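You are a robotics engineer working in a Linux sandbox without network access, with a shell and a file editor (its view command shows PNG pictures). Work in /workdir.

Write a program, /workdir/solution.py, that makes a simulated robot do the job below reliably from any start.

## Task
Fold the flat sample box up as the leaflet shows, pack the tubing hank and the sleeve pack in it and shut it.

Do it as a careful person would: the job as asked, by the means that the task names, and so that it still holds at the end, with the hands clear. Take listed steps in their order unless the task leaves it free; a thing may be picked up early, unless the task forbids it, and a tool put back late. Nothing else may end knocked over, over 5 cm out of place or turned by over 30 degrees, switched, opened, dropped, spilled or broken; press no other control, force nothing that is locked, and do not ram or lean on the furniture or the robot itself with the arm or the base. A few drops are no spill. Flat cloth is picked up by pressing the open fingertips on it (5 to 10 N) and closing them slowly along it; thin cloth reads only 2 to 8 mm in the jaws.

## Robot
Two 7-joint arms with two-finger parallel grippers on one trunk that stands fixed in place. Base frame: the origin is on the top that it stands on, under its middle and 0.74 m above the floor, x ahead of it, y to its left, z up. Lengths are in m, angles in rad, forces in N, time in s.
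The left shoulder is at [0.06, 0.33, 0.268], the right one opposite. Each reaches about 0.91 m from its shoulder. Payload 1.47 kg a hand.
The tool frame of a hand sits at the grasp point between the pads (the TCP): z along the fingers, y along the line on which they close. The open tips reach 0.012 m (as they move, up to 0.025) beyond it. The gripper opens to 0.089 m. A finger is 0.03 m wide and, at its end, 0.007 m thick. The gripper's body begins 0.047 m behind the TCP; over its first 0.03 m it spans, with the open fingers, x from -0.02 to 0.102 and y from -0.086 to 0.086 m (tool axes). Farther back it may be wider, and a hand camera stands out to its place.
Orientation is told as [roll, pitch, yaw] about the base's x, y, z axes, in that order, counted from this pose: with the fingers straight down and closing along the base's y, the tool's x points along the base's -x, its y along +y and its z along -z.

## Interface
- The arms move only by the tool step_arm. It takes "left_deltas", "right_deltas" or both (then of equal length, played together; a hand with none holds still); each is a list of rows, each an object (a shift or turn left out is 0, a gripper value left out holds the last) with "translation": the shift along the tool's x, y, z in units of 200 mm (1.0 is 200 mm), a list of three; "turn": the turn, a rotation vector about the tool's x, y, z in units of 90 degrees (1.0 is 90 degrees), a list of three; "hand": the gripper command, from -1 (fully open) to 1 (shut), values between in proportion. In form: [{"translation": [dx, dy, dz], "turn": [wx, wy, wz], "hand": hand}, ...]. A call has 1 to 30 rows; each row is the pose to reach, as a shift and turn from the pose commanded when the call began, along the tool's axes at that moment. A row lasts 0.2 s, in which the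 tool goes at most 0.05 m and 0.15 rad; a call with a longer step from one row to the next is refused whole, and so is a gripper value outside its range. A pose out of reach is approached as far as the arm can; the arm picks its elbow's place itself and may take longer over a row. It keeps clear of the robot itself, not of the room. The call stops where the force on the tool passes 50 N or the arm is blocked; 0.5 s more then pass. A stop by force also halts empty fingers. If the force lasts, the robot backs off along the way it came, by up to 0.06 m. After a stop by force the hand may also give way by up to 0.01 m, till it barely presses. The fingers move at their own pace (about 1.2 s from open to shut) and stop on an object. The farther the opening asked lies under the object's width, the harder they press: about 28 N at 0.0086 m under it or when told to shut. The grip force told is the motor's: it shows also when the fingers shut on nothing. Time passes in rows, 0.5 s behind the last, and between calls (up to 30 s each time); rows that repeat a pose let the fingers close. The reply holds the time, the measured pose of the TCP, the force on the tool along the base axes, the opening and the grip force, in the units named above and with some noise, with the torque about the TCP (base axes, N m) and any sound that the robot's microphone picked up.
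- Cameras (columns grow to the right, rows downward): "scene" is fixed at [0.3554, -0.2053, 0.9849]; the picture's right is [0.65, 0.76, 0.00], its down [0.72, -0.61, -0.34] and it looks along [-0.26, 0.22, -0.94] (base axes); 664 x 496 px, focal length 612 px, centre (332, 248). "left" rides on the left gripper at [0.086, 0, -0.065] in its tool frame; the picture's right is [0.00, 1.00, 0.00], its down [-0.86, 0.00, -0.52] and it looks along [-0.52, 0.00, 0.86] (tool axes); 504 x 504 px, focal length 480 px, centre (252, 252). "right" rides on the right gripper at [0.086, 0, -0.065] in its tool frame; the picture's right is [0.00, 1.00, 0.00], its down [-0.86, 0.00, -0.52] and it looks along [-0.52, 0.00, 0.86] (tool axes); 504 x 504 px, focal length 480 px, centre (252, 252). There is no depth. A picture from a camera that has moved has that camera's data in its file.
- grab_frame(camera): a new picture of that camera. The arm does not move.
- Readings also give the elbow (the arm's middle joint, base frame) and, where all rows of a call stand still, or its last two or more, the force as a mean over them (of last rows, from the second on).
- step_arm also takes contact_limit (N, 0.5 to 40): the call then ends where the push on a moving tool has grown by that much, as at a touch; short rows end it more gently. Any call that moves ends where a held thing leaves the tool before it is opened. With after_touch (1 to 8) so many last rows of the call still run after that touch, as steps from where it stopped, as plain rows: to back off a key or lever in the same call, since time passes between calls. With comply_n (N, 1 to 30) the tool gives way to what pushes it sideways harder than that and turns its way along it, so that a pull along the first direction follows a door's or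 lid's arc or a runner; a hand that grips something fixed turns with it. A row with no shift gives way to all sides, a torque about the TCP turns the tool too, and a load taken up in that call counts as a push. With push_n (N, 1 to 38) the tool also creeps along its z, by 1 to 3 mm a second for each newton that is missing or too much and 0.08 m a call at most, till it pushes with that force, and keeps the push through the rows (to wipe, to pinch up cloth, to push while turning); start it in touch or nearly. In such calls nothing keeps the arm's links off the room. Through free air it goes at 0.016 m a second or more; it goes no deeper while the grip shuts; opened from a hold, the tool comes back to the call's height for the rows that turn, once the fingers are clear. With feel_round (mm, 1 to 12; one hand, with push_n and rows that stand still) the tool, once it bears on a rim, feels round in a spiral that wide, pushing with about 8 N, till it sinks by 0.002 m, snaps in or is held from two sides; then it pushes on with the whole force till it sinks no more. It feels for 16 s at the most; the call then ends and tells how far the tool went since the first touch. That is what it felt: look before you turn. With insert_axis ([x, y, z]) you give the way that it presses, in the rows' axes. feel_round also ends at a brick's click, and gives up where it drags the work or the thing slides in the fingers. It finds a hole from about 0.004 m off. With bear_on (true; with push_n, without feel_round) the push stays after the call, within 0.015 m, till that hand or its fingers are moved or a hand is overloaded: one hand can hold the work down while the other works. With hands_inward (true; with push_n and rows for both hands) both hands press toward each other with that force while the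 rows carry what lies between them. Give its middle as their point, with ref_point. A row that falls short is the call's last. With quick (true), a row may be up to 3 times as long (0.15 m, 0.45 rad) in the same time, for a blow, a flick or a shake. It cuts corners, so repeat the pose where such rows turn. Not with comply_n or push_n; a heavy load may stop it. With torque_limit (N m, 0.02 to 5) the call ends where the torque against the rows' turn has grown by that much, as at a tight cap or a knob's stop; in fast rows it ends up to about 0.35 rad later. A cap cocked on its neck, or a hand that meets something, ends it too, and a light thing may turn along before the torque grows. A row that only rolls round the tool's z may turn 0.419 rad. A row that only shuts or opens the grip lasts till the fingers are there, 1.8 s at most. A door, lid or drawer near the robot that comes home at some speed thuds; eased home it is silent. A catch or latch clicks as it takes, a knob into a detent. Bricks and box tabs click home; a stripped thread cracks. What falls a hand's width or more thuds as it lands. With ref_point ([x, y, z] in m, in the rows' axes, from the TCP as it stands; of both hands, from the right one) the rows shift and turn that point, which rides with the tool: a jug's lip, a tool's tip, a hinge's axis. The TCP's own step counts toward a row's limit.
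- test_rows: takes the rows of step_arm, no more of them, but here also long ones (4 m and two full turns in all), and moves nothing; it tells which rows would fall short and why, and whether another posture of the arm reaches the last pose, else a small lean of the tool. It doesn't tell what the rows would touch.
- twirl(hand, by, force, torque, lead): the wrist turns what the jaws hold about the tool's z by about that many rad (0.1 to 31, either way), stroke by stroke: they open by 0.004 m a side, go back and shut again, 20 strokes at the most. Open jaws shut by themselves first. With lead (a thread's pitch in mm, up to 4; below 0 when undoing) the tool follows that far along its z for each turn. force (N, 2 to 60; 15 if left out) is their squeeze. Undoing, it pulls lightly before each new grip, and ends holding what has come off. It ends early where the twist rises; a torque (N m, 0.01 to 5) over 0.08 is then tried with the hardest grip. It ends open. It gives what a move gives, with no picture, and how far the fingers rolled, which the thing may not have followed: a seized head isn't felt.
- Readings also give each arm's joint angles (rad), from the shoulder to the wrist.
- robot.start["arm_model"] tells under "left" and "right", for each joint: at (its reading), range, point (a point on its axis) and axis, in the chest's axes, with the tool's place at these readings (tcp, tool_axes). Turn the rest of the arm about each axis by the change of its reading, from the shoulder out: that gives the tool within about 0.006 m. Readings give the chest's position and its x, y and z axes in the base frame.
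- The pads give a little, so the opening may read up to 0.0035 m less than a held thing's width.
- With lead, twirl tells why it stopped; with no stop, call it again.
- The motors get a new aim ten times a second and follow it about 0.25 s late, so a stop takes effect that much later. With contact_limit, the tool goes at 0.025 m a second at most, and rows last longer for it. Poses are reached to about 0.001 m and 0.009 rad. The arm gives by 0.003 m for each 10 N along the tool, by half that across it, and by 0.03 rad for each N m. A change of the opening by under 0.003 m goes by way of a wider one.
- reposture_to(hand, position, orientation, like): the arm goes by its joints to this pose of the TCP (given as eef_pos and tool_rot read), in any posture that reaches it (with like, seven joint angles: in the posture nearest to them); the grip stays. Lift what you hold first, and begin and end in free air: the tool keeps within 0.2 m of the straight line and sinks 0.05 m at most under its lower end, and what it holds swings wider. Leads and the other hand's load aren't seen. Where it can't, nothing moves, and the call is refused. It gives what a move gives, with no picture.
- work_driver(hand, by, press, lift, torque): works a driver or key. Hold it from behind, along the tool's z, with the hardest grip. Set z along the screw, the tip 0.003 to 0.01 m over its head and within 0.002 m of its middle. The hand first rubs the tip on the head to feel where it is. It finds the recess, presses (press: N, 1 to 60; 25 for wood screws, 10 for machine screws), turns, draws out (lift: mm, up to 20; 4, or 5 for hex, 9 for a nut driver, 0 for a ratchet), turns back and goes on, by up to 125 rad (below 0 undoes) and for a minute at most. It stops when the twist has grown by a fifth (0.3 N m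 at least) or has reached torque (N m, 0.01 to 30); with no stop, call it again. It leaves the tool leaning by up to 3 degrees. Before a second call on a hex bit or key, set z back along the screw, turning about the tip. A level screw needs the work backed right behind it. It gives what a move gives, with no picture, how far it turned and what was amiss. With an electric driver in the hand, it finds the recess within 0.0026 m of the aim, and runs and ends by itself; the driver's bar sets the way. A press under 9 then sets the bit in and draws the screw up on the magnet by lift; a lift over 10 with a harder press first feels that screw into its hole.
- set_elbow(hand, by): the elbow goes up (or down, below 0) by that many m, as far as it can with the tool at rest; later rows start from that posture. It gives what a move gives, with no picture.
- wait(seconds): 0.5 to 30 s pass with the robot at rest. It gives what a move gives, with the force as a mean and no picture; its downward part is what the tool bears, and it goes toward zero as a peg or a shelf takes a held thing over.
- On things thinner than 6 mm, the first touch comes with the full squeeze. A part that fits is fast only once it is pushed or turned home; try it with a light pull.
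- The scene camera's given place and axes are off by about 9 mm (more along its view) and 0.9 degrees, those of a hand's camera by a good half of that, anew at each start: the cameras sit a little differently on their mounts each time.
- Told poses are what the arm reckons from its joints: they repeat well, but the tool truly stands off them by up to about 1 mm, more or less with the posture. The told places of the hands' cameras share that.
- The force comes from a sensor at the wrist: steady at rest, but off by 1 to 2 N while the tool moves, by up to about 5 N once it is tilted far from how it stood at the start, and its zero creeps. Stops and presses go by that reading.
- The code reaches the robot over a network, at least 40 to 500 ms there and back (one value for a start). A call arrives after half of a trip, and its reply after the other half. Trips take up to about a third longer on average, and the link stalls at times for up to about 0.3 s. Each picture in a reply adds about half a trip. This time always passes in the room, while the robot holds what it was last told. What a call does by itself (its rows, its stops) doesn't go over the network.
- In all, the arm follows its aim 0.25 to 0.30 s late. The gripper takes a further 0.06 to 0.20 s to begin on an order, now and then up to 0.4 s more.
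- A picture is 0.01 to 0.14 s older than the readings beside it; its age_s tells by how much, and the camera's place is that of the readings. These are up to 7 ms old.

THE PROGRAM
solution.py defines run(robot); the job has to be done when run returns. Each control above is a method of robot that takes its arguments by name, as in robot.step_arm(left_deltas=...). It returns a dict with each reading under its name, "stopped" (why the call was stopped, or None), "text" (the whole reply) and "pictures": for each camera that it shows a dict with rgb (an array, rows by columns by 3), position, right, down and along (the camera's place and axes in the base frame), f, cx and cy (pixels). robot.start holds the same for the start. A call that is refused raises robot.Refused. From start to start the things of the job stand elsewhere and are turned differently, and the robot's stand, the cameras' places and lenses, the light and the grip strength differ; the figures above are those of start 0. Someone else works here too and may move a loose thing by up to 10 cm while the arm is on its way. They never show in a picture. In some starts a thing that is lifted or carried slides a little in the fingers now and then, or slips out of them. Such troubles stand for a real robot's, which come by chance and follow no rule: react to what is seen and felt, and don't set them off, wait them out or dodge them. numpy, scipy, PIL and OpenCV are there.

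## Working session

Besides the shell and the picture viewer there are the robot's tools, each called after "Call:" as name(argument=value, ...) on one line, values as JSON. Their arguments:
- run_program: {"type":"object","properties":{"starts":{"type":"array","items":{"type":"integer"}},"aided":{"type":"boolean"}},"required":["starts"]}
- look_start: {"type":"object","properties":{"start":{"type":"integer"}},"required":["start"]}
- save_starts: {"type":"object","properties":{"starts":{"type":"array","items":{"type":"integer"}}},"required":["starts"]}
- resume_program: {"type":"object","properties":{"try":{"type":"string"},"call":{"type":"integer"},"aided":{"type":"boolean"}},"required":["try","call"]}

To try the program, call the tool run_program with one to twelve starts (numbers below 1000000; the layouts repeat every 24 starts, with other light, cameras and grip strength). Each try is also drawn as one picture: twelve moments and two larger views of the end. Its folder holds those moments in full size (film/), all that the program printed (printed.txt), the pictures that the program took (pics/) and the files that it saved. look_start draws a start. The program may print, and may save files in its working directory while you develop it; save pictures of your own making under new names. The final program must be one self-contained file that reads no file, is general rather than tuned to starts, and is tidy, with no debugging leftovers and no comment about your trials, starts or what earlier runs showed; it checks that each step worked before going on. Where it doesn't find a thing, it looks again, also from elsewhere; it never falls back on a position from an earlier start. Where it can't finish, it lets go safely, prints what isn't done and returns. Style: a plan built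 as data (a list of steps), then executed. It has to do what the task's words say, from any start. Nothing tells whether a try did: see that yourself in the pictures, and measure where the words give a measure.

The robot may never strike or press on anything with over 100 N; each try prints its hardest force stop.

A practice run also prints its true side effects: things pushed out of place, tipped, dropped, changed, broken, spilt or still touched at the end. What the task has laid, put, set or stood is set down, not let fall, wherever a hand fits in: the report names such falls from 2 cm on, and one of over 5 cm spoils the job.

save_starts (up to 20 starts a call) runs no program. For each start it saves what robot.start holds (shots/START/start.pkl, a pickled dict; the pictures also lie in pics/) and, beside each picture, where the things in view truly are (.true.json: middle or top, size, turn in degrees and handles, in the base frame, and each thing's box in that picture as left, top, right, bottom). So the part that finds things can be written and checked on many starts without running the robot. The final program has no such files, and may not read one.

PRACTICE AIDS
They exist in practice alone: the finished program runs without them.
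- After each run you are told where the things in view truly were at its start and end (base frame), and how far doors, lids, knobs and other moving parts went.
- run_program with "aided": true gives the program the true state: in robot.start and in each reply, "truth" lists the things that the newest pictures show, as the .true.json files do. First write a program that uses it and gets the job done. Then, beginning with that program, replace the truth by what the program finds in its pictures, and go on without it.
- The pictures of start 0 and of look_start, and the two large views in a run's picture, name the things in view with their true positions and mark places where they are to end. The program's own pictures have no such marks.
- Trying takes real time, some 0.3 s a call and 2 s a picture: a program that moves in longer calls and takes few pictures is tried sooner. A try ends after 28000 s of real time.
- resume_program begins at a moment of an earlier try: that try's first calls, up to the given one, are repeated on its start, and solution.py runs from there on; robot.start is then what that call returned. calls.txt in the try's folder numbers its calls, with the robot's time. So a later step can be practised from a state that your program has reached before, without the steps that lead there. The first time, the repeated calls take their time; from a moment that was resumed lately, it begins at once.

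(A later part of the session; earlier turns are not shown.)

```bash
cd /workdir && cat dev/core.py
```

```text
import itertools
import math
import re
from dataclasses import dataclass, replace

import cv2
import numpy as np
from scipy.spatial.transform import Rotation

# ---------------------------------------------------------------- geometry (mm, degrees)

DOWN = np.diag([-1.0, 1.0, -1.0])   # tool axes with the fingers straight down
TIP = 24.5                          # the shut fingertips, beyond the TCP
WRIST = 271                         # the wrist, behind them
SHOULDER = {'left': np.array([60.0, 330, 268]), 'right': np.array([60.0, -330, 268])}
FULL_GAP = 88.7
UP = np.array([0.0, 0.0, 1.0])
HANDS = ('left', 'right')
OTHER = {'left': 'right', 'right': 'left'}
JOINT_GIVE = 1.3                    # mrad per newton metre
TOOL_GIVE = np.diag([0.1, 0.18, 0.22])   # mm per newton


def sin(a):
    return math.sin(math.radians(a))


def cos(a):
    return math.cos(math.radians(a))


def wrap(a):
    return (a + 180) % 360 - 180


def azimuth(v):
    return math.degrees(math.atan2(v[1], v[0]))


def heading(az):
    return np.array([cos(az), sin(az), 0.0])


def turn(axis, a):
    return Rotation.from_euler(axis, a, degrees=True).as_matrix()


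def rotvec(matrix):
    return Rotation.from_matrix(matrix).as_rotvec()


def attitude(cam, lean=0, to=0):
    """Tool axes: the camera's side faces azimuth cam, then the wrist leans toward azimuth to."""
    return turn('z', to) @ turn('y', lean) @ turn('z', cam + 180 - to) @ DOWN


@dataclass(frozen=True)
class Way:
    """A waypoint of the shut fingertips; step is the travel per row, wait the rows spent there."""
    tip: np.ndarray
    axes: np.ndarray
    step: float = 40
    gap: float = None
    wait: int = 0

    def shifted(self, by, **changes):
        return replace(self, tip=self.tip + by, **changes)


@dataclass(frozen=True)
class Frame:
    """A place on the table."""
    x: float = 0
    y: float = 0
    yaw: float = 0

    @property
    def axes(self):
        return turn('z', self.yaw)

    def to_base(self, p):
        return np.asarray(p, float) @ self.axes.T + [self.x, self.y, 0]

    def to_local(self, p):
        return (np.asarray(p, float) - [self.x, self.y, 0]) @ self.axes

    def moved(self, x=0, y=0, yaw=0):
        return Frame(*self.to_base([x, y, 0])[:2], self.yaw + yaw)

    def way(self, tip, axes, **options):
        return Way(self.to_base(tip), self.axes @ axes, **options)

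    def toward(self, goal, share):
        return Frame(self.x + share * (goal.x - self.x), self.y + share * (goal.y - self.y),
                     self.yaw + share * wrap(goal.yaw - self.yaw))

    def near(self, other, mm, degrees=180):
        return math.hypot(self.x - other.x, self.y - other.y) <= mm and abs(wrap(self.yaw - other.yaw)) <= degrees


class Failed(Exception):
    """A step did not work."""


# ---------------------------------------------------------------- where the hands can go

COLUMNS = [(0, 0, 47, 0, 90), (0, 0, 22, 0, 900), (42, 0, 32, 85, 120), (-50, 0, 36, 85, 135),   # x, y, radius, foot, top
           (60, 330, 64, 0, 400), (60, -330, 64, 0, 400)]


def shortening(gap):
    """How far the open fingertips stay behind the shut ones."""
    return 54.3 - math.sqrt(55 ** 2 - (gap / 2 - 9) ** 2)


def hand_balls(gap):
    """Balls that enclose the hand: x, y, z along the tool's axes from the fingertips, and radius."""
    return np.array([(0, s * y, z, r) for s in (1, -1) for y, z, r in (
        (gap / 2, -20, 18), (33 + 0.38 * gap, -78, 22), (20, -135, 40))]
        + [(84, 0, -104, 27), (-42, 0, -122, 26), (0, 0, -200, 46), (0, 0, -WRIST, 50)])


def leeway(hand, way, gap=0):
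    """Roughly how many mm a pose lies inside what the arm can do and clear of the robot's own parts and the table."""
    wrist = way.tip - WRIST * way.axes[:, 2]
    reach = wrist - SHOULDER[hand]
    forearm = reach - 297 * UP
    balls = hand_balls(gap)
    places, radii = way.tip + balls[:, :3] @ way.axes.T, balls[:, 3]
    slack = [np.linalg.norm(reach) - 203, 640 - np.linalg.norm(reach), np.hypot(*wrist[:2]) - 105,
             2 * (160 - abs(wrap(azimuth(reach) - azimuth(way.axes[:, 0])))),
             4 * (math.degrees(math.acos(forearm @ way.axes[:, 2] / np.linalg.norm(forearm))) - 14),
             3 * (places[:, 2] - radii - 4)[balls[:, 2] < -50].min()]
    for x, y, radius, foot, top in COLUMNS:
        aside = np.hypot(places[:, 0] - x, places[:, 1] - y) - radius
        beyond = np.maximum(np.maximum(foot - places[:, 2], places[:, 2] - top), 0)
        slack.append((np.hypot(np.maximum(aside, 0), beyond) - radii).min())
    return min(slack)


def round_shoulder(hand, start, end, count=6):
    """Waypoints on an arc round the shoulder, along which the tool only turns about the vertical."""
    a, b = (start.tip - SHOULDER[hand]), (end.tip - SHOULDER[hand])
    sweep = wrap(azimuth(b) - azimuth(a))
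    spin = sweep + wrap(azimuth(end.axes[:, 0]) - azimuth(b)) - wrap(azimuth(start.axes[:, 0]) - azimuth(a))
    return [Way(SHOULDER[hand] + heading(azimuth(a) + t * sweep) * ((1 - t) * np.hypot(*a[:2]) + t * np.hypot(*b[:2]))
                + UP * ((1 - t) * a[2] + t * b[2]), turn('z', t * spin) @ start.axes, step=25)
            for t in np.linspace(0, 1, count + 1)]


# ---------------------------------------------------------------- the arms

class Arms:
    """Plays waypoints on the robot and keeps track of what it was last told."""

    def __init__(self, robot):
        self.robot = robot
        self.reply = robot.start
        self.models = robot.start.get('arm_model') or MODELS
        self.aim = {hand: self.measured(hand) for hand in HANDS}
        self.zero = {hand: np.zeros(3) for hand in HANDS}
        self.order = dict.fromkeys(HANDS)
        self.sounds = ''

    def measured(self, hand):
        axes = Rotation.from_euler('xyz', self.reply[hand + '_tool_rot']).as_matrix() @ DOWN
        return Way(1000 * np.array(self.reply[hand + '_eef_pos']) + TIP * axes[:, 2], axes)

    def force(self, hand):
        return np.array(self.reply.get(hand + '_mean force', self.reply[hand + '_force'])) - self.zero[hand]

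    def tare(self, hand):
        self.zero[hand] = self.zero[hand] + self.force(hand)

    def gap(self, hand):
        return 1000 * self.reply[hand + '_finger_gap']

    @staticmethod
    def between(start, ways):
        """One waypoint per row."""
        out = []
        for way in ways:
            spin = rotvec(start.axes.T @ way.axes)
            count = max(1, math.ceil(np.linalg.norm(way.tip - start.tip) / way.step),
                        math.ceil(np.linalg.norm(spin) / 0.14))
            for k in range(1, count + 1):
                axes = start.axes @ Rotation.from_rotvec(spin * k / count).as_matrix()
                out.append(Way(start.tip + (way.tip - start.tip) * k / count, axes, gap=way.gap))
            out += [out[-1]] * way.wait
            start = way
        return out

    def rows(self, hand, ways):
        start, out = self.aim[hand], []
        for way in ways:
            shift = way.tip - TIP * way.axes[:, 2] - start.tip + TIP * start.axes[:, 2]
            out.append({'translation': (start.axes.T @ shift / 200).tolist(),
                        'turn': (rotvec(start.axes.T @ way.axes) / (math.pi / 2)).tolist()})
            if way.gap not in (None, self.order[hand]):   # the same order again would open the fingers for a moment
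                self.order[hand] = way.gap
                out[-1]['hand'] = float(np.clip(1 - 2 * way.gap / FULL_GAP, -1, 1))
        return out

    def go(self, paths, holding=False, **options):
        """Plays {hand: waypoints}. Returns False where a contact_limit ended the move."""
        paths = {hand: self.between(self.aim[hand], ways) for hand, ways in paths.items()}
        count = max(map(len, paths.values()))
        paths = {hand: ways + ways[-1:] * (count - len(ways)) for hand, ways in paths.items()}
        self.sounds = ''
        done = 0
        while done < count:
            part = {hand: ways[done:done + 30] for hand, ways in paths.items()}
            self.reply = self.robot.step_arm(
                **{hand + '_deltas': self.rows(hand, ways) for hand, ways in part.items()}, **options)
            self.sounds += self.reply['text']
            self.aim.update({hand: ways[-1] for hand, ways in part.items()})
            DBG(self, paths)  # DEV
            stopped = self.reply['stopped'] or ('out of reach' in self.reply['text'] and 'out of reach')
            if stopped:
                meant, self.aim = self.aim, {hand: self.measured(hand) for hand in HANDS}
                for hand in paths:
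                    if abs(self.gap(hand) - (self.order[hand] or 0)) > 6:
                        self.order[hand] = None
                if 'left the tool' in stopped and not holding:
                    # A finger that slides off the card counts as losing a hold: take the move up again.
                    row = int(re.search(r'row (\d+)', stopped).group(1))
                    for hand in set(HANDS) - set(paths):
                        self.go({hand: [replace(meant[hand], gap=None, step=4, wait=1)]})
                    return self.go({hand: ways[done + row - 1:] for hand, ways in paths.items()}, **options)
                if 'contact_limit' in options and self.reply['stopped']:
                    return False
                raise Failed('a move fell short: ' + stopped)
            done += 30
        return True

    def swing(self, hand, way):
        """Goes there by the joints, through free air, and ends with the elbow up and the wrist unflipped."""
        side = 1 if hand == 'right' else -1
        reach = way.tip - WRIST * way.axes[:, 2] - SHOULDER[hand]
        facing, camera = azimuth(reach), azimuth(way.axes[:, 0])
        like = [side * facing / 3, -15, side * facing * 2 / 3, 150, 0, 40, side * wrap(facing - camera)]
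        self.reply = self.robot.reposture_to(
            hand=hand, position=((way.tip - TIP * way.axes[:, 2]) / 1000).tolist(), like=np.radians(like).tolist(),
            orientation=Rotation.from_matrix(way.axes @ DOWN.T).as_euler('xyz').tolist())
        self.aim[hand] = self.measured(hand)
        DBG(self, [hand], q=True)  # DEV

    def give(self, hand):
        """The matrix by which the fingertips yield to a force, in the arm's present posture."""
        model, tool = self.models[hand], self.aim[hand].axes
        tip = self.measured(hand).tip / 1000 - self.reply['chest position']
        axes, shift, levers = np.eye(3), np.zeros(3), []
        for point, axis, by in zip(model['point'], model['axis'], np.subtract(self.reply[hand + '_joint angles'], model['at'])):
            levers.append(np.cross(axes @ axis, tip - axes @ point - shift))
            bend = Rotation.from_rotvec(np.multiply(axis, by)).as_matrix()
            axes, shift = axes @ bend, shift + axes @ (point - bend @ point)
        return JOINT_GIVE * np.transpose(levers) @ levers + tool @ TOOL_GIVE @ tool.T

    def press(self, wanted):
        """Shifts the hands, which are in touch or nearly, till each feels its force: {hand: force}."""
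        for attempt in range(9):
            paths = {}
            for hand, force in wanted.items():
                miss = self.force(hand) - force
                if np.linalg.norm(miss) > (1.8 + 0.08 * np.linalg.norm(force)) * (1 + attempt // 5):
                    by = self.give(hand) @ miss
                    by *= min(0.9 if attempt < 3 else 0.6, 9 / np.linalg.norm(by))
                    paths[hand] = [self.aim[hand].shifted(by, step=1.5, gap=None, wait=2)]
            if not paths:
                return
            self.go(paths)
        raise Failed('the fingers found nothing firm to bear on')
```

```bash
cd /workdir && cat dev/model.py && cat dev/plan.py && cat dev/mk.sh && cat dev/dbg.py
```

```text
# ---------------------------------------------------------------- the box

def mirrored(half):
    return half + [(-x, y) for x, y in reversed(half)]


def blank_panels():
    """name: (parent, a point of the crease, the way the panel runs from it, outline), all as the blank lies flat.

    The box's x runs along the front wall, its y from the front wall to the lid, from the middle of the floor."""
    panels = {
        'floor': (None, None, None, mirrored([(81.5, -64), (81.5, 64)])),
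        'front wall': ('floor', (0, -64), (0, -1), mirrored([(83, -64), (83, -103.2)])),
        'wall top': ('front wall', (0, -103.2), (0, -1), mirrored([(83, -103.2), (83, -110.1)])),
        'inner wall': ('wall top', (0, -110.1), (0, -1), mirrored([(79, -110.1), (76, -146.5)])),
        'back wall': ('floor', (0, 64), (0, 1), mirrored([(81.5, 64), (81.5, 103)])),
        'lid': ('back wall', (0, 103), (0, 1), mirrored([(77, 103), (77, 221)])),
        'flap': ('lid', (0, 221), (0, 1), mirrored([(70, 221), (70, 239), (60, 251.5)])),
    }
    for s, side in ((1, 'right'), (-1, 'left')):
        def flip(points):
            return [(s * x, y) for x, y in points]
        panels[side + ' side'] = ('floor', (s * 81.5, 0), (s, 0),
                                  flip([(81.5, -60.7), (120.5, -60.7), (120.5, 60.7), (81.5, 60.7)]))
        panels[side + ' front ear'] = (side + ' side', (0, -60.7), (0, -1),
                                       flip([(84, -60.7), (119.5, -60.7), (119.5, -90), (108.5, -110), (84, -110)]))
        panels[side + ' back ear'] = (side + ' side', (0, 60.7), (0, 1),
                                      flip([(84, 60.7), (119.5, 60.7), (119.5, 86), (108.5, 105.5), (84, 105.5)]))
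        panels[side + ' wing'] = ('lid', (s * 77, 0), (s, 0),
                                  flip([(77, 109), (90, 114), (101, 126), (107, 143), (107, 202), (77, 213)]))
    return panels


PANELS = blank_panels()


def panel_pose(name, angles):
    """The turn and shift that take a panel from the flat blank to its place, given the creases' angles."""
    parent, point, runs, _ = PANELS[name]
    if parent is None:
        return np.eye(3), np.zeros(3)
    axes, shift = panel_pose(parent, angles)
    pivot = np.array([*point, 1.5])
    fold = Rotation.from_rotvec(np.cross([*runs, 0], [0, 0, 1]) * math.radians(angles.get(name, 0))).as_matrix()
    return axes @ fold, shift + axes @ (pivot - fold @ pivot)


def on_panel(name, angles, points):
    axes, shift = panel_pose(name, angles)
    return np.asarray(points, float) @ axes.T + shift


# ---------------------------------------------------------------- choosing how to reach

HAND_AT = {1: 'left', -1: 'right'}   # the hand that works at the box's +x and -x side while the lid points to the robot
SIDE_NAME = {1: 'right', -1: 'left'}
TABLE_REACH = 295                    # nothing is pressed or set down farther ahead than this
SIDES_PLACE = Frame(248, 0, 90)
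FRONT_PLACE = Frame(240, -5, 38)
LID_PLACE = Frame(222, -60, 0)
BLANK_MIDDLE = 45                    # along the box's y
PRESS_POINTS = [(s * x, y, 3) for s in (1, -1) for x, y in (
    (101, -85), (101, -35), (101, 0), (101, 35), (101, 83), (91, 172), (45, -128), (40, 236))]


def finger_reach(axes, direction):
    """How far the shut fingers stand out from their middle in that direction."""
    x, y, _ = np.abs(direction @ axes)
    return max(15.5 * x + 6.5 * y, 8 * x + 12.5 * y)


def finger_drop(axes):
    """How far the lowest corner of the shut fingertips lies under their middle."""
    return 15.5 * abs(axes[2, 0]) + 6.5 * abs(axes[2, 1])


def blank_between(start, goal, share):
    """A place of the flat blank as it turns about its middle on the way to the goal."""
    return start.moved(y=BLANK_MIDDLE).toward(goal.moved(y=BLANK_MIDDLE), share).moved(y=-BLANK_MIDDLE)


def plan_drag(start, goal):
    """The paths of two fingers that press on the flat blank and take it as far toward the goal as they can."""
    for share in (1, 0.8, 0.6, 0.45, 0.33, 0.25, 0.18, 0.12):
        places = [blank_between(start, goal, t) for t in np.linspace(0, share, 7)]
        paths = [[Way(place.to_base(point), attitude(place.yaw - places[3].yaw), step=4) for place in places]
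                 for point in PRESS_POINTS]
        room = {hand: [min(min(leeway(hand, way), TABLE_REACH + 8 - way.tip[0], 30) for way in path) for path in paths]
                for hand in HANDS}
        pairs = [(min(room['left'][a], room['right'][b]) + 40 * math.dist(PRESS_POINTS[a], PRESS_POINTS[b]) / 200, a, b)
                 for a, b in itertools.permutations(range(len(paths)), 2)
                 if min(room['left'][a], room['right'][b]) > 8 and math.dist(PRESS_POINTS[a], PRESS_POINTS[b]) > 190
                 and all(one.tip[1] - other.tip[1] > 155 for one, other in zip(paths[a], paths[b]))]
        if pairs:
            _, a, b = max(pairs)
            return {'left': paths[a], 'right': paths[b]}, places[-1]
    raise Failed('the hands cannot reach the blank')


def work_area(start):
    """The floor plan of all that the box sweeps over till it is shut, as a polygon."""
    corners = [(*corner, 0) for panel in PANELS.values() for corner in panel[3]]
    shares = np.linspace(0, 1, 12)
    places = ([blank_between(start, SIDES_PLACE, t) for t in shares] + [SIDES_PLACE.toward(FRONT_PLACE, t) for t in shares]
              + [FRONT_PLACE.toward(LID_PLACE, t) for t in shares[:1]])
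    points = [place.to_base(corners) for place in places]
    points += [FRONT_PLACE.toward(LID_PLACE, t).to_base([c for c in corners if c[1] > -65]) for t in shares]
    points.append(LID_PLACE.to_base([(-45, 275, 0), (5, 275, 0), (-150, 185, 0), (150, 185, 0)]))   # the fingers at the flaps
    return cv2.convexHull(np.concatenate(points)[:, :2].astype(np.float32))


@dataclass(frozen=True)
class Grip:
    """How a thing is taken, in its own frame: where, with the camera's side toward which azimuth, and its width there."""
    x: float
    y: float
    cam: float
    width: float
    opening: float
    askew: float = 0   # by this much the closing jaws turn it

    def way(self, place, lean, z=0, **options):
        axes = attitude(self.cam + self.askew, lean, self.cam + self.askew)
        return place.way([self.x, self.y, z + 2 + finger_drop(axes)], axes, **options)


BY_WALL = [Grip(0, 30.5, cam, 22, 37) for cam in (0, 180)]
LENGTHWISE = [Grip(0, 0, cam, 70, 88) for cam in (90, -90)]
CROSSWISE = [Grip(0, 0, cam, 40, 64) for cam in (0, 180)]
CROSSWISE_AWKWARD = [Grip(x, 0, cam, 40, 80, askew) for cam in (0, 180) for x in (-18, 0, 18) for askew in (-24, 0, 24)]


@dataclass(frozen=True)
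class Carry:
    hand: str
    grip: Grip
    lean: float
    source: Frame
    goal: Frame


def plan_carry(sources, goals, grips, clear, free):
    """The way to carry a thing that leaves the arm the most leeway throughout, or None.

    free(way, gap) tells whether the hand is clear of the other things there."""
    best = (-math.inf, None)
    for hand, lean, grip, source in itertools.product(HANDS, (0, 10, 20, 28, 34, -15, -30), grips, sources):
        start = grip.way(source, lean)
        cost = abs(lean) / 2 + abs(grip.askew) / 3 + abs(grip.x) / 3 + 20 * (SHOULDER[hand][1] * source.y < 0)
        first = min(leeway(hand, start, grip.opening), leeway(hand, start.shifted(70 * UP), grip.opening), 30)
        if first <= 0 or first - cost <= best[0] or not free(start, grip.opening):
            continue
        for goal in goals:
            end = replace(grip, askew=0).way(goal, lean)
            arc = round_shoulder(hand, start.shifted(clear * UP), end.shifted(clear * UP))
            least = min(first, *[leeway(hand, way, grip.width) for way in (*arc, end)])
            if least > 0 and least - cost > best[0] and free(end, grip.width + 9):
                best = (least - cost, Carry(hand, grip, lean, source, goal))
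    return best[1]
#!/bin/bash
# mk.sh experiment.py [run call]
cd /workdir
{ cat dev/core.py dev/model.py dev/fold.py dev/dbg.py
if [ -n "$2" ]; then echo "RESUME = $(grep "^($3, " $(find runs/$2* -name state.txt) | tail -1)"; fi
cat $1; } > solution.py
python3 -m py_compile solution.py; date


# ---- DEV
np.set_printoptions(precision=1, suppress=True)
LOG = open('log.txt', 'w')
def log(*a): print(*a, file=LOG, flush=True)
SHORT = {'right side': 'RS', 'left side': 'LS', 'right front ear': 'RFE', 'left front ear': 'LFE', 'right back ear': 'RBE', 'left back ear': 'LBE',
         'front wall': 'FW', 'wall top': 'WT', 'inner wall': 'IW', 'back wall': 'BW', 'lid': 'LID', 'lid flap': 'FLAP', 'right lid wing': 'RW', 'left lid wing': 'LW'}
STATE = open('state.txt', 'w')
DATA = open('data.txt', 'w')
class D: n = 0; job = None; tag = ''; quiet = False
def DBG(arms, hands, q=False):
    D.n += 1; f = getattr(D.job, 'box', None) or Frame(); r = arms.reply
    s = f"#{D.n} {r['time']:.0f}s {D.tag}"; D.tag = ''
    for h in hands:
        m = arms.measured(h)
        s += f" | {h[0]} {f.to_local(m.tip)} e{(m.tip - arms.aim[h].tip) @ f.axes} F{arms.force(h) @ f.axes} g{arms.gap(h):.1f}"
        print(repr((D.n, h, [float(v) for v in r[h + '_joint angles']], (m.tip - arms.aim[h].tip).round(2).tolist(), rotvec(m.axes @ arms.aim[h].axes.T).round(4).tolist(), arms.force(h).tolist(), list(r[h + '_wrist_torque']), m.tip.round(2).tolist(), m.axes[:, 2].round(4).tolist())), file=DATA, flush=True)
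        if q or abs(r[h + "_joint angles"][0]) > 2 or r[h + "_joint angles"][5] < 0: s += ' q' + str(np.round(np.degrees(r[h + '_joint angles'])).astype(int))
    extra = [l[:230] for l in r['text'].split('\n') if not l.startswith(('left_', 'right_', 'chest', 'time', 'stops so', 'left joints', 'right joints'))]
    log(s.replace('  ', ' ').replace('  ', ' ').replace('[ ', '['), *extra); keep(D.job)
def keep(job):
    f = job.box or Frame()
    print(repr((D.n, [float(f.x), float(f.y), float(f.yaw)], {h: (w.tip.tolist(), w.axes.tolist()) for h, w in job.arms.aim.items()})), file=STATE, flush=True)
def resume(robot):
    j = Job(robot); n, f, aims = RESUME; D.n = n; j.box = Frame(*f)
    if aims: j.arms.aim = {h: Way(np.array(t), np.array(R)) for h, (t, R) in aims.items()}
    return j
def truth_frame(truth):
    t = [t for t in truth if t['name'] == 'flat sample box']
    if not t: return None
    t = t[0]; f = Frame(1000 * t['centre'][0], 1000 * t['centre'][1], t['yaw'])
    return f
def see(job, *cams):
    out = {}; f = None
    for c in cams:
        r = job.robot.grab_frame(camera=c); D.n += 1
        for t in r.get('truth', []):
            n = t['name'].replace('flat sample box ', '')
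            if n in SHORT: out[SHORT[n]] = round(t['now'])
            if n == 'flat sample box': f = truth_frame([t]); out['box'] = (np.round(job.box.to_local(1000 * np.array(t['centre']))).tolist(), round(wrap(t['yaw'] - job.box.yaw)), t['tilt'])
    log(f'#{D.n} SEE', ' '.join(f'{k}={v}' for k, v in sorted(out.items()))); keep(job)
    return f
MODELS = {'left': {'point': [[0.06, 0.33, 0.0], [0.06, 0.33, 0.0], [0.0168, 0.3661, 0.2876], [0.0567, 0.3335, 0.2977], [0.3275, 0.1122, 0.2663], [0.3275, 0.1122, 0.2663], [0.3863, 0.064, 0.1693]], 'axis': [[0.0, 0.0, -1.0], [0.6409, 0.7676, 0.0], [0.1476, -0.1232, -0.9814], [0.6327, 0.7744, -0.0021], [-0.7366, 0.6027, 0.307], [0.6331, 0.774, -0.0004], [-0.0002, 0.0007, 1.0]], 'at': [0.69569, -0.19338, -0.01082, 2.07624, -0.00175, 1.25821, -2.45585]}, 'right': {'point': [[0.06, -0.33, 0.0], [0.06, -0.33, 0.0], [0.0391, -0.2806, 0.2881], [0.0887, -0.2966, 0.2944], [0.4092, -0.4172, 0.2166], [0.4092, -0.4172, 0.2166], [0.4795, -0.4465, 0.1196]], 'axis': [[0.0, 0.0, 1.0], [0.9209, 0.3897, 0.0], [-0.0713, 0.1684, 0.9831], [0.3194, 0.9376, -0.1375], [0.8338, -0.347, -0.4293], [0.384, 0.9233, -0.0006], [0.0009, -0.001, -1.0]], 'at': [-1.17042, -0.18396, 0.8505, 2.14117, 0.15219, 1.12574, 2.74924]}}
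```

```bash
cd /workdir && cat dev/fold.py
```

```text
def finger_reach(axes, direction):
    """How far the shut fingers stand out from their middle in that direction."""
    x, y, _ = np.abs(direction @ axes)
    return max(15.5 * x + 6.5 * y, 8 * x + 12.5 * y)


def finger_drop(axes):
    """How far the lowest corner of the shut fingertips lies under their middle."""
    return 15.5 * abs(axes[2, 0]) + 6.5 * abs(axes[2, 1])


HAND_AT = {1: 'left', -1: 'right'}   # the hand that works at the box's +x and -x side
HOLD = 33                            # the force that holds the blank down
SIDES_PLACE = Frame(225, 0, 90)
LID_PLACE = Frame(222, -45, 0)


HANK, PACK = 'tubing hank', 'sleeve pack'


@dataclass(frozen=True)
class Grip:
    """How a thing is taken, in its own frame: where, with which side of the hand toward its x, and how wide it is there."""
    y: float
    cam: float
    width: float
    opening: float

    def way(self, place, lean, rise=0, **options):
        axes = attitude(self.cam, lean, self.cam)
        return place.way([0, self.y, 2 + 15.5 * abs(sin(lean)) + rise], axes, **options)


BY_WALL = [Grip(30.5, cam, 22, 37) for cam in (0, 180)]
CROSSWISE = [Grip(0, cam, 40, 64) for cam in (0, 180)]
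LENGTHWISE = [Grip(0, cam, 70, 88) for cam in (90, -90)]


def plan_carry(sources, goals, grips, clear, allowed):
    """The hand, grip, lean, source and goal that leave the arm the most leeway all the way."""
    best = (0, None)
    hand = 'left' if sources[0].y > 0 else 'right'
    for lean, grip, source in itertools.product((0, 10, 20, 28, 34, -15, -30), grips, sources):
        cost, start = abs(lean) / 2 + grip.width / 10, grip.way(source, lean)
        first = min(leeway(hand, start, grip.opening), leeway(hand, start.shifted(70 * UP), grip.opening), 30)
        for goal in goals if 30 + first - cost > best[0] and first > 0 else ():
            end = grip.way(goal, lean)
            arc = round_shoulder(hand, start.shifted(clear * UP), end.shifted(clear * UP))
            least = min(first, *[leeway(hand, way, grip.width) for way in (*arc, end)])
            merit = 30 + least - cost
            if least > 0 and merit > best[0] and allowed(end):
                best = (merit, (hand, grip, lean, source, goal))
    if best[1] is None:
        raise Failed('no hand can take it there')
    return best[1]


class Job:
    def __init__(self, robot):
        self.robot = robot
        self.arms = Arms(robot)
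        self.box = None
        D.job = self  # DEV

    def go(self, hand, *ways, **options):
        return self.arms.go({hand: list(ways)}, **options)

    def at(self, tip, axes, **options):
        return self.box.way(tip, axes, **options)

    def above(self, hand, z, **options):
        aim = self.arms.aim[hand]
        return Way(np.array([*aim.tip[:2], z]), aim.axes, **options)

    def travel(self, hand, way, z=150):
        """Rises, swings over to a place and stays above it."""
        self.go(hand, self.above(hand, max(z, self.arms.aim[hand].tip[2]), gap=way.gap))
        goal = replace(way, tip=np.array([*way.tip[:2], max(z, way.tip[2])]))
        try:
            self.arms.swing(hand, goal)
        except self.robot.Refused:
            log('NOTE refused')  # DEV
            aim = self.arms.aim[hand]
            self.go(hand, Way(aim.tip + [40, 0, 30], attitude(azimuth(aim.axes[:, 0]))))
            self.arms.swing(hand, goal)

    def hold_down(self, hand, xy, axes, az=0, brace=8, newtons=HOLD, over=75):
        low = 3 + finger_drop(axes)
        self.go(hand, self.at([*xy, over], axes, gap=0), self.at([*xy, low + 4], axes, wait=2))
        self.arms.tare(hand)
        self.go(hand, self.at([*xy, low - 3], axes, step=2, wait=1))
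        self.arms.press({hand: newtons * UP - brace * self.box.axes @ heading(az)})

    def ease(self, hand):
        """Halves the force with which a finger presses."""
        aim = self.arms.aim[hand]
        self.go(hand, aim.shifted((self.arms.measured(hand).tip - aim.tip) / 2, step=3))

    def let_go(self, hand, z=75):
        """Takes the strain off a finger that presses, without dragging the card, and lifts it."""
        now = self.arms.measured(hand)
        self.go(hand, Way(now.tip + UP, self.arms.aim[hand].axes, step=4), Way(np.array([*now.tip[:2], z]), self.arms.aim[hand].axes))

    def beside(self, az, hinge, along, axes):
        """Waypoints for fingers that face the panel whose crease lies at distance hinge toward azimuth az.

        They are given by the distance of the fingers from the crease and their height over the table."""
        out = heading(az)
        offset = out * (hinge + finger_reach(axes, out)) + heading(az + 90) * along + UP * finger_drop(axes)
        return lambda u, z, **options: self.at(offset + out * u + UP * z, axes, **options)

    def lift_edge(self, hand, az, hinge, length, along, axes, push=16, clear=7):
        """Bears on the cut edge of a flat panel and takes it up by friction, till its crease is broken."""
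        at, outward = self.beside(az, hinge, along, axes), self.box.axes @ heading(az)
        self.go(hand, at(length + clear, 70, gap=0), at(length + clear, 8), at(length + clear, 2.5, step=3, wait=2))
        self.arms.tare(hand)
        self.go(hand, at(length + 7, 2.5, step=8), at(length + 7, -1, step=1), at(length + 3, -1, step=4), at(length + 3, -4, step=1.5, wait=2))
        on_table = self.arms.force(hand)[2] > 5   # beyond the table's edge the card droops
        z = -1 if on_table else -4
        self.go(hand, at(length + 3, z, step=3), at(length - 2, z, step=2, wait=2))
        self.arms.press({hand: push * outward + 3 * on_table * UP, OTHER[hand]: (7 + 1.6 * push) * UP - push / 2 * outward})
        start = self.arms.aim[hand]
        self.go(hand, *[start.shifted(length * ((cos(a) - 1) * outward + sin(a) * UP), step=4) for a in range(3, 52, 3)])
        if np.linalg.norm(self.arms.force(hand)) < 1.8:
            raise Failed('the finger slid off the edge')

    @staticmethod
    def off_edge(at, length):
        return at(length * cos(50) + 4, length * sin(50) + 3, step=5), at(length + 7, length * sin(50) + 3, step=15)

    def push_over(self, hand, az, hinge, length, along, axes, angle):
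        """Gets behind a panel that stands up a little and pushes it over to that angle."""
        at, arm = self.beside(az, hinge, along, axes), 0.8 * length
        ways = [*self.off_edge(at, length), at(length + 7, 5, step=20), at(length - 2, 5, step=10)]
        for a in range(25, 91, 13):
            ways.append(at(length * cos(a) + 1.5 * sin(a) - 4 + a / 30, np.clip(length * sin(a) - 9, 5, arm), step=8))
        for a in np.arange(angle, 95, -9)[::-1]:
            ways.append(at(arm * cos(a) + 1.5 * sin(a) - 1.5, 1.5 + arm * sin(a) - 1.5 * cos(a), step=6 if a < 140 else 1))
        self.go(hand, *ways[:-1], replace(ways[-1], wait=4))
        if np.linalg.norm(self.arms.force(hand)) < 2:
            raise Failed('the finger slid off the panel')
        self.go(hand, at(5, arm + 3, step=15), at(length - 5, arm + 3, step=15), at(length, 70))

    def fold_ear(self, hand, side, end, axes, angle, start=-62):
        def at(a, z=5.5, step=15):
            normal = np.array([side * cos(a), end * sin(a), 0])
            return self.at(np.array([side * 81.5, end * 60.7, z]) + 28 * np.array([-side * sin(a), end * cos(a), 0])
                           + normal * (1.5 + finger_reach(axes, normal)), axes, step=step, gap=0)

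        self.go(hand, at(start, 65, 40), *map(at, range(start, angle, 15)), replace(at(angle, step=5), wait=3),
                *map(at, (150, 120, 90, 70)), at(70, 65, 30))

    def slide_box(self, hand, goal, lift=0):
        """Takes the gripped box to a new place."""
        start, aim = self.box, self.arms.aim[hand]
        tip, axes = start.to_local(aim.tip), start.axes.T @ aim.axes
        count = int(abs(goal.yaw - start.yaw) / 7) + 1
        places = np.linspace([start.x, start.y, start.yaw], [goal.x, goal.y, goal.yaw], count + 1)[1:]
        self.box = goal
        self.go(hand, *[Frame(*p).way(tip + lift * UP, axes, step=15) for p in places], goal.way(tip, axes, step=10))

    def crease_ear(self):
        anvil, lifter = attitude(-90, 35, 180), attitude(-90, 35, 0)
        self.arms.go({'right': [self.at([80, -35, 75], anvil, gap=0)], 'left': [self.at([120, -135, 75], lifter, gap=0)]})
        self.hold_down('right', (102, -35), anvil, -90, 4, 20, over=30)
        self.lift_edge('left', -90, 60.7, 49.3, 92, lifter, 8)
        self.go('left', *self.off_edge(self.beside(-90, 60.7, 92, lifter), 49.3), self.at([130, -140, 70], lifter))
        self.let_go('right', 20)
        self.go('right', self.at([-60, -60, 80], attitude(-90, 20, 180)))

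    def slide_by_ear(self, goal):
        axes = attitude(0, 42, -90)

        def grip(u, back=0, **options):
            return self.at([101, -60.7 - u * cos(48) - back, 1.5 + u * sin(48)], axes, **options)

        self.go('left', grip(80, 25, gap=30), grip(26, 38), grip(26, step=8, wait=1))
        self.go('left', grip(26, gap=0))
        self.slide_box('left', goal.moved(y=-11))
        self.go('left', grip(26, gap=30))
        self.go('left', grip(26, 30, step=12), grip(90, 20))
        self.box = goal

    def flatten_ear(self):
        axes = attitude(0)
        self.go('left', self.at([101, -99, 70], axes, gap=0), self.at([101, -99, 30], axes, wait=2),
                self.at([101, -99, 2.5], axes, step=4, wait=3), self.at([101, -99, 70], axes, step=25))

    def raise_side(self, side):
        hand, az = HAND_AT[side], 90 - 90 * side
        self.travel(OTHER[hand], self.at([-side * 26, 20, 0], attitude(90 + 115 * side, 30, 90 + 115 * side), gap=0), 110)
        self.travel(hand, self.at([side * 145, 20, 0], attitude(az - side * 15), gap=0), 110)
        self.hold_down(OTHER[hand], (-side * 26, 20), attitude(90 + 115 * side, 30, 90 + 115 * side), az)
        self.lift_edge(hand, az, 81.5, 39, side * 20, attitude(az - side * 15))
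        self.ease(OTHER[hand])
        self.push_over(hand, az, 81.5, 39, side * 20, attitude(az - side * 15), 164)

    def fold_ears(self, side):
        hand, axes = HAND_AT[side], attitude(90 - 90 * side)
        self.fold_ear(hand, side, 1, axes, 180)
        self.fold_ear(hand, side, -1, axes, 180)
        see(self, hand)  # DEV
        self.go(hand, *[self.at([side * x, 0, z], axes, **options) for x, z, options in (
            (120, 65, {}), (120, 33, {}), (108, 33, {'step': 10}), (96.5, 33, {'step': 3, 'wait': 3}))])
        self.go(hand, self.at([side * 106, 0, 33], axes, step=3), self.at([side * 115, 0, 70], axes))

    def raise_front_wall(self):
        axes = attitude(-75)
        self.lift_edge('right', -90, 103.2, 43.3, 0, axes)
        self.push_over('right', -90, 103.2, 43.3, 0, axes, 115)
        self.lift_edge('right', -90, 64, 40.7, 0, axes, clear=32)
        at = self.beside(-90, 64, 0, axes)
        self.go('right', at(2, 30, step=3, wait=2), at(50, 30, step=12), at(60, 60))

    def fold_wing(self, side, angle):
        hand, az = HAND_AT[-side], 90 - 90 * side
        self.hold_down(OTHER[hand], (-side * 26, 172), attitude(az + 180, 28, az + 180), az)
        self.lift_edge(hand, az, 77, 30, side * 172, attitude(az + side * 15))
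        self.ease(OTHER[hand])
        self.push_over(hand, az, 77, 30, side * 172, attitude(az + side * 15), angle)

    def fold_flap(self, angle):
        self.hold_down('right', (25, 130), attitude(0, 28, -90), 90)
        self.lift_edge('left', 90, 221, 30.5, -25, attitude(75))
        self.ease('right')
        self.push_over('left', 90, 221, 30.5, -25, attitude(75), angle)

    def roll_in(self, gap=29):
        """Takes the front wall between the open jaws, stands it up and pinches the inner wall down."""
        def at(y, z, lean, **options):
            middle = np.array([-10, y + gap / 2 * cos(lean), z + gap / 2 * sin(lean)])
            return self.at(middle, attitude(0, lean, -90), gap=gap, **options)

        self.go('right', at(-150, 50, 55), at(-135, 28, 55), at(-110, 26, 55, step=10), at(-67, 27, 55, step=4, wait=2))
        self.go('right', at(-66.5, 24, 42, step=2), at(-66, 20, 33, step=2), at(-65.5, 15, 15, step=2), at(-66, 14, 0, step=2, wait=2))
        see(self, 'right')  # DEV
        self.go('right', at(-67, 9, 0, step=1.5), at(-67, 2, 0, step=1.5, wait=2))
        see(self, 'right')  # DEV
        for gap, y in ((19, -57.5), (12, -60), (6, -60.5), (0, -60.5)):
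            self.go('right', self.at([-10, y, 3.5], attitude(0), gap=gap, step=1.5, wait=4))
        seated = self.arms.gap('right') < 12
        self.box = self.box.moved(y=self.box.to_local(self.arms.measured('right').tip)[1] + 61)
        self.go('right', self.at([-10, -61, 3.5], attitude(0), gap=36 if seated else 88))
        self.go('right', self.at([-10, -61, 80], attitude(0), step=12))
        if not seated:
            raise Failed('the inner wall did not go down')

    def press_tabs(self):
        axes = attitude(0)
        self.go('right', self.at([-10, -58, 60], axes, gap=0, wait=3), self.at([-10, -58, 47], axes, step=4, wait=2))
        self.arms.tare('right')
        self.go('right', self.at([-10, -58, 35], axes, step=1, wait=2))
        self.go('right', self.at([-10, -58, 70], axes, step=10))

    def slide_by_wall(self, *goals):
        def grip(z, **options):
            return self.at([-10, -60.5, z], attitude(0), **options)

        self.go('right', grip(70, gap=26), grip(14, step=10))
        self.go('right', grip(14, gap=0))
        for goal in goals:
            self.slide_box('right', goal)
        self.go('right', grip(14, gap=26))
        self.go('right', grip(80, step=15))

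    def on_flap(self, back, up=9, pull=0, **options):
        """Jaws round the flap, with the back wall at that angle."""
        return self.at(on_panel('lid', {'back wall': back}, [25, 220.5 + pull, up]), attitude(0, back, -90), **options)

    def behind_lid(self, back, lid, lean=20, below=25, x=40, **options):
        """Shut fingers against the lid's outside, that far from its front edge."""
        axes, angles = attitude(90, lean, 90), {'back wall': back, 'lid': lid}
        if back + lid + lean < 90:
            edge = on_panel('lid', angles, [x, 222, 0])
            corner = edge + min(below, (edge[2] - 3 - 31 * sin(lean)) / cos(lean)) * axes[:, 2]
        else:
            corner = on_panel('lid', angles, [x, 222 - below, 0])
        return self.at(corner + 15.5 * axes[:, 0], axes, **options)

    def raise_back_wall(self, lid):
        self.hold_down('right', (20, -8), attitude(-90, 20, -90), 90, 0, 22)
        self.go('left', self.on_flap(0, 60, 4, gap=36), self.on_flap(0, 9, 4, step=15))
        self.go('left', self.on_flap(0, gap=0, step=1, wait=4))
        self.go('left', *[self.on_flap(a, pull=min(2.5, a / 4), step=10) for a in range(2, 43, 4)])
        see(self, 'right')  # DEV
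        self.go('left', *[self.on_flap(a, step=15) for a in range(40, 15, -4)])
        self.go('left', self.on_flap(16, 9, 3, gap=36, step=1, wait=3))
        start = self.behind_lid(7, 0, gap=0).shifted(self.box.axes @ [0, 8, 0])
        self.go('left', self.on_flap(16, 55, 3, step=15), start.shifted(85 * UP))
        see(self, 'right')  # DEV
        self.go('left', start, *[self.behind_lid(a, 0, step=12) for a in range(10, 91, 5)], *[self.behind_lid(90, a, step=8) for a in range(6, lid + 1, 5)])
        see(self, 'right')  # DEV
        self.go('left', *[self.behind_lid(a, 0, step=20) for a in range(90, 24, -10)])

    def astride(self, back, lid, along, lean, x=10, gap=76, **options):
        """Open jaws across the lid: the rear fingertip bears on its outside that far from its crease."""
        axes, angles = attitude(180, lean, 90), {'back wall': back, 'lid': lid}
        if back + lid + lean < 90:
            rear = on_panel('lid', angles, [x, 222, 0]) + (118 - along) * axes[:, 2]
        else:
            rear = on_panel('lid', angles, [x, 103 + along, 0])
        return self.at(rear - gap / 2 * axes[:, 1] + shortening(gap) * axes[:, 2], axes, gap=gap, **options)

    def carry(self, sources, goals, grips, floor=0, clear=14, allowed=lambda way: True):
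        hand, grip, lean, source, goal = plan_carry(sources, goals, grips, clear, allowed)
        log('NOTE carry', hand, grip, lean, source.yaw, goal.yaw)  # DEV
        self.travel(hand, grip.way(source, lean, gap=grip.opening), 120)
        self.go(hand, grip.way(source, lean, 40), grip.way(source, lean, step=10, wait=1))
        self.arms.tare(hand)
        self.go(hand, grip.way(source, lean, gap=grip.width - 7))
        self.go(hand, grip.way(source, lean, clear, step=8, wait=4), holding=True)
        self.go(hand, *round_shoulder(hand, grip.way(source, lean, clear), grip.way(goal, lean, clear)), holding=True)
        self.go(hand, grip.way(goal, lean, floor + 6, step=12), grip.way(goal, lean, floor + 0.5, step=3, wait=1), holding=True)
        self.go(hand, grip.way(goal, lean, floor + 0.5, gap=grip.width + 9))
        self.go(hand, grip.way(goal, lean, 100, step=15))
        return hand
```

```bash
cd /workdir && cat dev/x20.py && echo ------- && cat dev/x21.py && echo ------ && cat tmp/p3.py
```

```text
# variant: (flap, right wing, mode)
VAR = {58: (128, 166, 'E'), 96: (115, 166, 'E'), 110: (138, 166, 'E'), 99: (128, 166, 'E'), 106: (150, 166, 'plain'), 82: (152, 128, 'funnel'),
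       84: (135, 166, 'E'), 92: (172, 128, 'funnel')}
def truth(j, *cams):
    out = {}
    for c in cams:
        for t in j.robot.grab_frame(camera=c)['truth']: out[t['name'].replace('flat sample box ', '')] = t
        D.n += 1
    return out
def frame(t): return Frame(1000 * t['centre'][0], 1000 * t['centre'][1], t['yaw'])
def run(robot):
    try: run1(robot)
    except Exception as e:
        import traceback; log('NOTE CRASH', repr(e)[:100], [(f.name, f.lineno) for f in traceback.extract_tb(e.__traceback__)][1:4])
def run1(robot):
    j = Job(robot); j.box = truth_frame(robot.start['truth']); a = j.arms; A = attitude
    FLA, RWA, mode = VAR[round(j.box.yaw)]; log('NOTE', FLA, RWA, mode)
    T = {t['name']: t for t in robot.start['truth']}
    ext = j.box.to_base([(*p, 0) for v in PANELS.values() for p in v[3]])[:, 0].max(); SIDES_PLACE = Frame(float(np.clip(ext - 50, 240, 285)), 0, 90)
    a.swing('left', Way(np.array([330., 170, 250]), A(0))); a.swing('right', Way(np.array([330., -240, 250]), A(0)))
    T.update(truth(j, 'left', 'right', 'scene'))
    PARK = Frame(255, 300, 90)
    j.carry([frame(T[PACK])], [PARK, PARK.moved(yaw=180)], CROSSWISE + LENGTHWISE)
    j.travel('left', Way(np.array([310., 130, 130]), A(0))); j.travel('right', Way(np.array([310., -190, 130]), A(0)))
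    j.box = see(j, 'left')
    j.crease_ear()
    j.slide_by_ear(SIDES_PLACE); j.box = see(j, 'left'); j.flatten_ear()
    for s in (1, -1):
        j.raise_side(s)
        j.fold_ears(s); j.box = see(j, HAND_AT[s])
        j.let_go(HAND_AT[-s], 70)
        if s > 0: j.go('right', j.at([-140, 0, 110], A(195)))
    j.go('right', j.at([-100, -150, 110], A(-90)))
    j.travel('left', j.at([5, 26, 0], A(60, 32, 60)), 110); j.hold_down('left', (5, 26), A(60, 32, 60), -90)
    j.raise_front_wall(); j.box = see(j, 'right')
    for k in range(3):
        try: j.roll_in(); break
        except Failed as e: log('NOTE', e); j.box = see(j, 'right'); j.go('right', j.at([-10, -150, 90], A(0)))
    j.box = see(j, 'right')
    j.press_tabs(); j.let_go('left', 100); j.travel('left', Way(np.array([300., 280, 160]), A(30))); j.box = see(j, 'right')
    j.slide_by_wall(Frame(285, -30, 55), LID_PLACE); j.box = see(j, 'right')
    j.travel('left', j.at([-125, 172, 0], A(165), gap=0)); j.travel('right', j.at([40, 150, 0], A(0, 28, 0), gap=0))
    j.fold_wing(-1, 166)
    j.let_go('right', 60); j.go('right', j.at([25, 110, 75], A(0, 28, -90))); j.travel('left', j.at([25, 275, 80], A(75)))
    j.fold_flap(FLA); see(j, 'left')
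    j.let_go('right', 75); j.travel('right', j.at([130, 172, 80], A(15))); j.travel('left', j.at([-40, 180, 80], A(180, 28, 180)))
    j.fold_wing(1, RWA); j.box = see(j, 'right')
    j.let_go('left', 75)
    j.travel('right', j.at([20, -8, 0], A(-90, 20, -90), gap=0)); j.travel('left', j.on_flap(0, 60, gap=36))
    j.raise_back_wall(6)
    j.let_go('right', 75); j.box = see(j, 'right')
    j.go('left', a.aim['left'].shifted(30 * j.box.axes @ heading(90))); j.travel('left', Way(np.array([320., 280, 170]), A(0)))
    T.update(truth(j, 'scene', 'left')); B = j.box
    try:
        j.carry([replace(frame(T[HANK]), yaw=y) for y in range(0, 360, 20)], [B.moved(-25, 2, y) for y in (-90, -50, -130)], BY_WALL, 3, 52, lambda w: (w.axes[:, 2] @ B.axes)[1] > -.1)
        j.travel('right', Way(np.array([300., -260, 160]), A(0)))
        j.carry([frame(T[PACK])], [B.moved(44, 2, y) for y in (90, -90)], LENGTHWISE, 3, 140)
    except Failed as e: log('NOTE', e)
    j.box = see(j, 'left')
    def stand(R, p, force):
        j.travel('right', j.at(p, R, gap=0), 110)
        j.go('right', j.at(p + 30 * UP, R), j.at(p + 4 * UP, R, wait=2)); a.tare('right'); j.go('right', j.at(p - 2 * UP, R, step=2, wait=1))
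        a.press({'right': force})
    def brace(x, y): stand(A(-90, 15, -90), np.array([x, y - 15.5 * cos(15), 44.5 - 15.5 * sin(15)]), 18 * UP - 2 * heading(90))
    def push(lid, **o): return j.behind_lid(88, lid, 20 + lid / 9, 30, X, **o)
    if mode == 'E':
        S = j.astride; w = S(30, 0, 92, 0).shifted(j.box.axes @ [0, 8, 0])
        j.travel('left', w, 190)
        stand(A(0, 28, 0), np.array([79 + 15.5 * cos(28), -30, 44 - 15.5 * sin(28)]), 27 * UP + 2 * heading(0))
        j.go('left', w, *[S(b, 0, 92, 0, step=12) for b in range(35, 89, 6)], *[S(89, l, 95, 0, step=10) for l in range(2, 36, 6)], *[S(89, l, 95, 0, step=5) for l in (40, 45, 50, 55)])
        j.go('left', S(90, 60, 85, -6, step=5), S(90, 68, 70, -10, step=5, wait=1)); see(j, 'scene')
        j.go('left', S(90, 69, 55, -6, step=3, wait=2))
        j.go('left', S(90, 69, 43, -3, step=3, wait=2)); see(j, 'scene')
        j.go('left', S(90, 76, 41, -3.5, step=2, wait=2))
        j.go('left', S(90, 82, 41, -1.5, step=2, wait=2)); see(j, 'scene')
        j.go('left', S(90, 87, 43, 2, step=2), S(90, 86, 62, 3, step=4, wait=2)); see(j, 'scene')
        j.let_go('right', 55); j.go('right', j.at([150, -50, 90], A(0, 28, 0)))
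        j.go('left', S(90, 87, 95, 3, step=5), S(90, 91, 95, 3, step=1.5, wait=3)); see(j, 'scene')
    else:
        X = 40 if mode == 'funnel' else 0
        w = j.behind_lid(30, 0, gap=0).shifted(j.box.axes @ [0, 8, 0]); j.travel('left', w, 190)
        if mode == 'funnel': R = A(0, 30, 0); stand(R, np.array([89.4, 38, 36.75]), 22 * UP + 2 * heading(0))
        else: brace(30, -53.3)
        j.go('left', w, *[j.behind_lid(t, 0, x=40 - (t - 30) * (40 - X) / 60, step=15) for t in range(30, 91, 10)])
        j.go('left', *[push(t, step=8) for t in range(5, 21, 5)], *[push(t, step=4) for t in range(25, 56, 5)]); see(j, 'right')
        if mode == 'funnel':
            j.go('left', push(60, step=4), push(64, step=4)); j.let_go('right', 60); j.go('right', j.at([130, -60, 70], R)); j.box = see(j, 'right'); brace(-20, -53.3)
        j.go('left', *[push(t, step=3) for t in (64, 67)]); see(j, 'right')
        j.go('left', *[push(t, step=2) for t in (70, 74)], *[push(t, step=2, wait=1) for t in (77, 79)]); see(j, 'right')
        now = a.measured('right'); R = a.aim['right'].axes
        j.go('right', Way(now.tip + 2 * UP, R, step=3), Way(now.tip + [0, -15, 5], R, step=8), Way(now.tip + [110, -25, 20], R))
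        j.go('left', *[push(t, step=2, wait=1) for t in (85, 88)]); see(j, 'right')
    j.let_go('left', 150); see(j, 'scene'); j.robot.wait(seconds=20); D.n += 1; see(j, 'left', 'scene')
-------
VAR = {64: (6, 3), 94: (6, 10), 103: (18, 3), 84: (18, 12)}
def run(robot):
    try: run1(robot)
    except Exception as e:
        import traceback; log('NOTE CRASH', repr(e)[:100], [(f.name, f.lineno) for f in traceback.extract_tb(e.__traceback__)][1:4])
def run1(robot):
    j = Job(robot); j.box = truth_frame(robot.start['truth']); a = j.arms; A = attitude
    F, step = VAR[round(j.box.yaw)]; log('NOTE', F, step)
    a.swing('left', Way(np.array([330., 170, 200]), A(0))); a.swing('right', Way(np.array([330., -240, 200]), A(0)))
    def tips(f, z, **o): return {HAND_AT[s]: [Way(f.to_base([s * 101, -40, z]), turn('z', f.yaw - y0) @ A(0), gap=0, **o)] for s in (1, -1)}
    for d in [(0, -40, 0), (40, 0, 0), (0, 0, 20 if j.box.yaw < 90 else -20)]:
        y0 = j.box.yaw
        a.go(tips(j.box, 40)); a.go(tips(j.box, 7, wait=2)); a.tare('left'); a.tare('right'); a.go(tips(j.box, 2, step=2, wait=1))
        a.press({h: F * UP for h in HANDS})
        goal = j.box.moved(*d); S = {h: a.aim[h] for h in HANDS}
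        fr = [Frame(*p) for p in np.linspace([j.box.x, j.box.y, j.box.yaw], [goal.x, goal.y, goal.yaw], 4)[1:]]
        a.go({h: [f.way(j.box.to_local(S[h].tip), j.box.axes.T @ S[h].axes, step=step) for f in fr] for h in HANDS})
        a.go({h: [Way(a.measured(h).tip + 30 * UP, a.aim[h].axes, step=8)] for h in HANDS})
        log('NOTE asked', d); j.box = see(j, 'left')
------
exec(open('/workdir/dev/chk.py').read()); exec(open('/workdir/dev/plan.py').read())
import json,time
L=[(168,-45,58,191,-287,202,204,30),(186,-116,96,215,-300,295,160,-26),(204,-60,64,226,-322,1,148,129),(197,-48,94,203,-279,32,187,43),(165,-39,110,261,-258,207,204,-92),(159,-19,99,196,-301,106,161,65),(165,-48,106,252,-227,113,159,-71),(161,-41,82,185,-273,218,220,33),(216,-59,74,186,-371,223,150,-159),(197,-16,103,152,-256,151,253,-135),(175,-83,82,257,-316,23,104,-99),(189,-40,76,216,-278,108,175,106),(132,-105,96,223,-302,119,106,82),(250,-114,101,220,-376,188,91,-36),(179,-103,92,257,-326,141,218,-170),(168,-83,84,203,-314,90,188,-140),(220,-92,75,225,-339,143,97,112),(126,90,-87,228,330,39,-151,166),(150,52,-95,245,287,313,-115,-118),(158,-88,74,196,-346,162,245,-126),(262,-65,73,229,-285,313,204,161),(256,-103,107,223,-319,254,94,-131),(197,-75,112,193,-325,93,141,-77),(197,-23,109,205,-285,238,175,49)]
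if __name__=='__main__':
  for i,(x,y,a,hx,hy,px,py,pa) in enumerate(L):
    t0=time.time(); b=Frame(x,y,a); W_=work_area(b); out=[]
    while not b.near(SIDES_PLACE,1,1) and len(out)<12:
        try: P,e=plan_drag(b,SIDES_PLACE)
        except Failed: out.append('FAIL'); break
        out.append((tuple(b.to_local(P['left'][0].tip)[:2].round().astype(int).tolist()),tuple(b.to_local(P['right'][0].tip)[:2].round().astype(int).tolist()),round(e.yaw))); b=e
    park=Frame(255,math.copysign(300,py),90)
    c=plan_carry([Frame(px,py,pa)],[park,park.moved(yaw=180)],CROSSWISE+LENGTHWISE,14,lambda w,g:True) 
    aw=c is None
    c=c or plan_carry([Frame(px,py,pa)],[park,park.moved(yaw=180)],CROSSWISE_AWKWARD,14,lambda w,g:True)
    print(i,'hank',round(-cv2.pointPolygonTest(W_,(hx,hy),True)-42),'pack',round(-cv2.pointPolygonTest(W_,(px,py),True)-40),str(out).replace(' ',''),c and (c.hand,c.grip.x,c.grip.width,c.grip.askew,c.lean,round(leeway(c.hand,c.grip.way(c.source,c.lean),c.grip.opening))),round(time.time()-t0,1))
  print(-cv2.pointPolygonTest(W_,(255,300),True))
```

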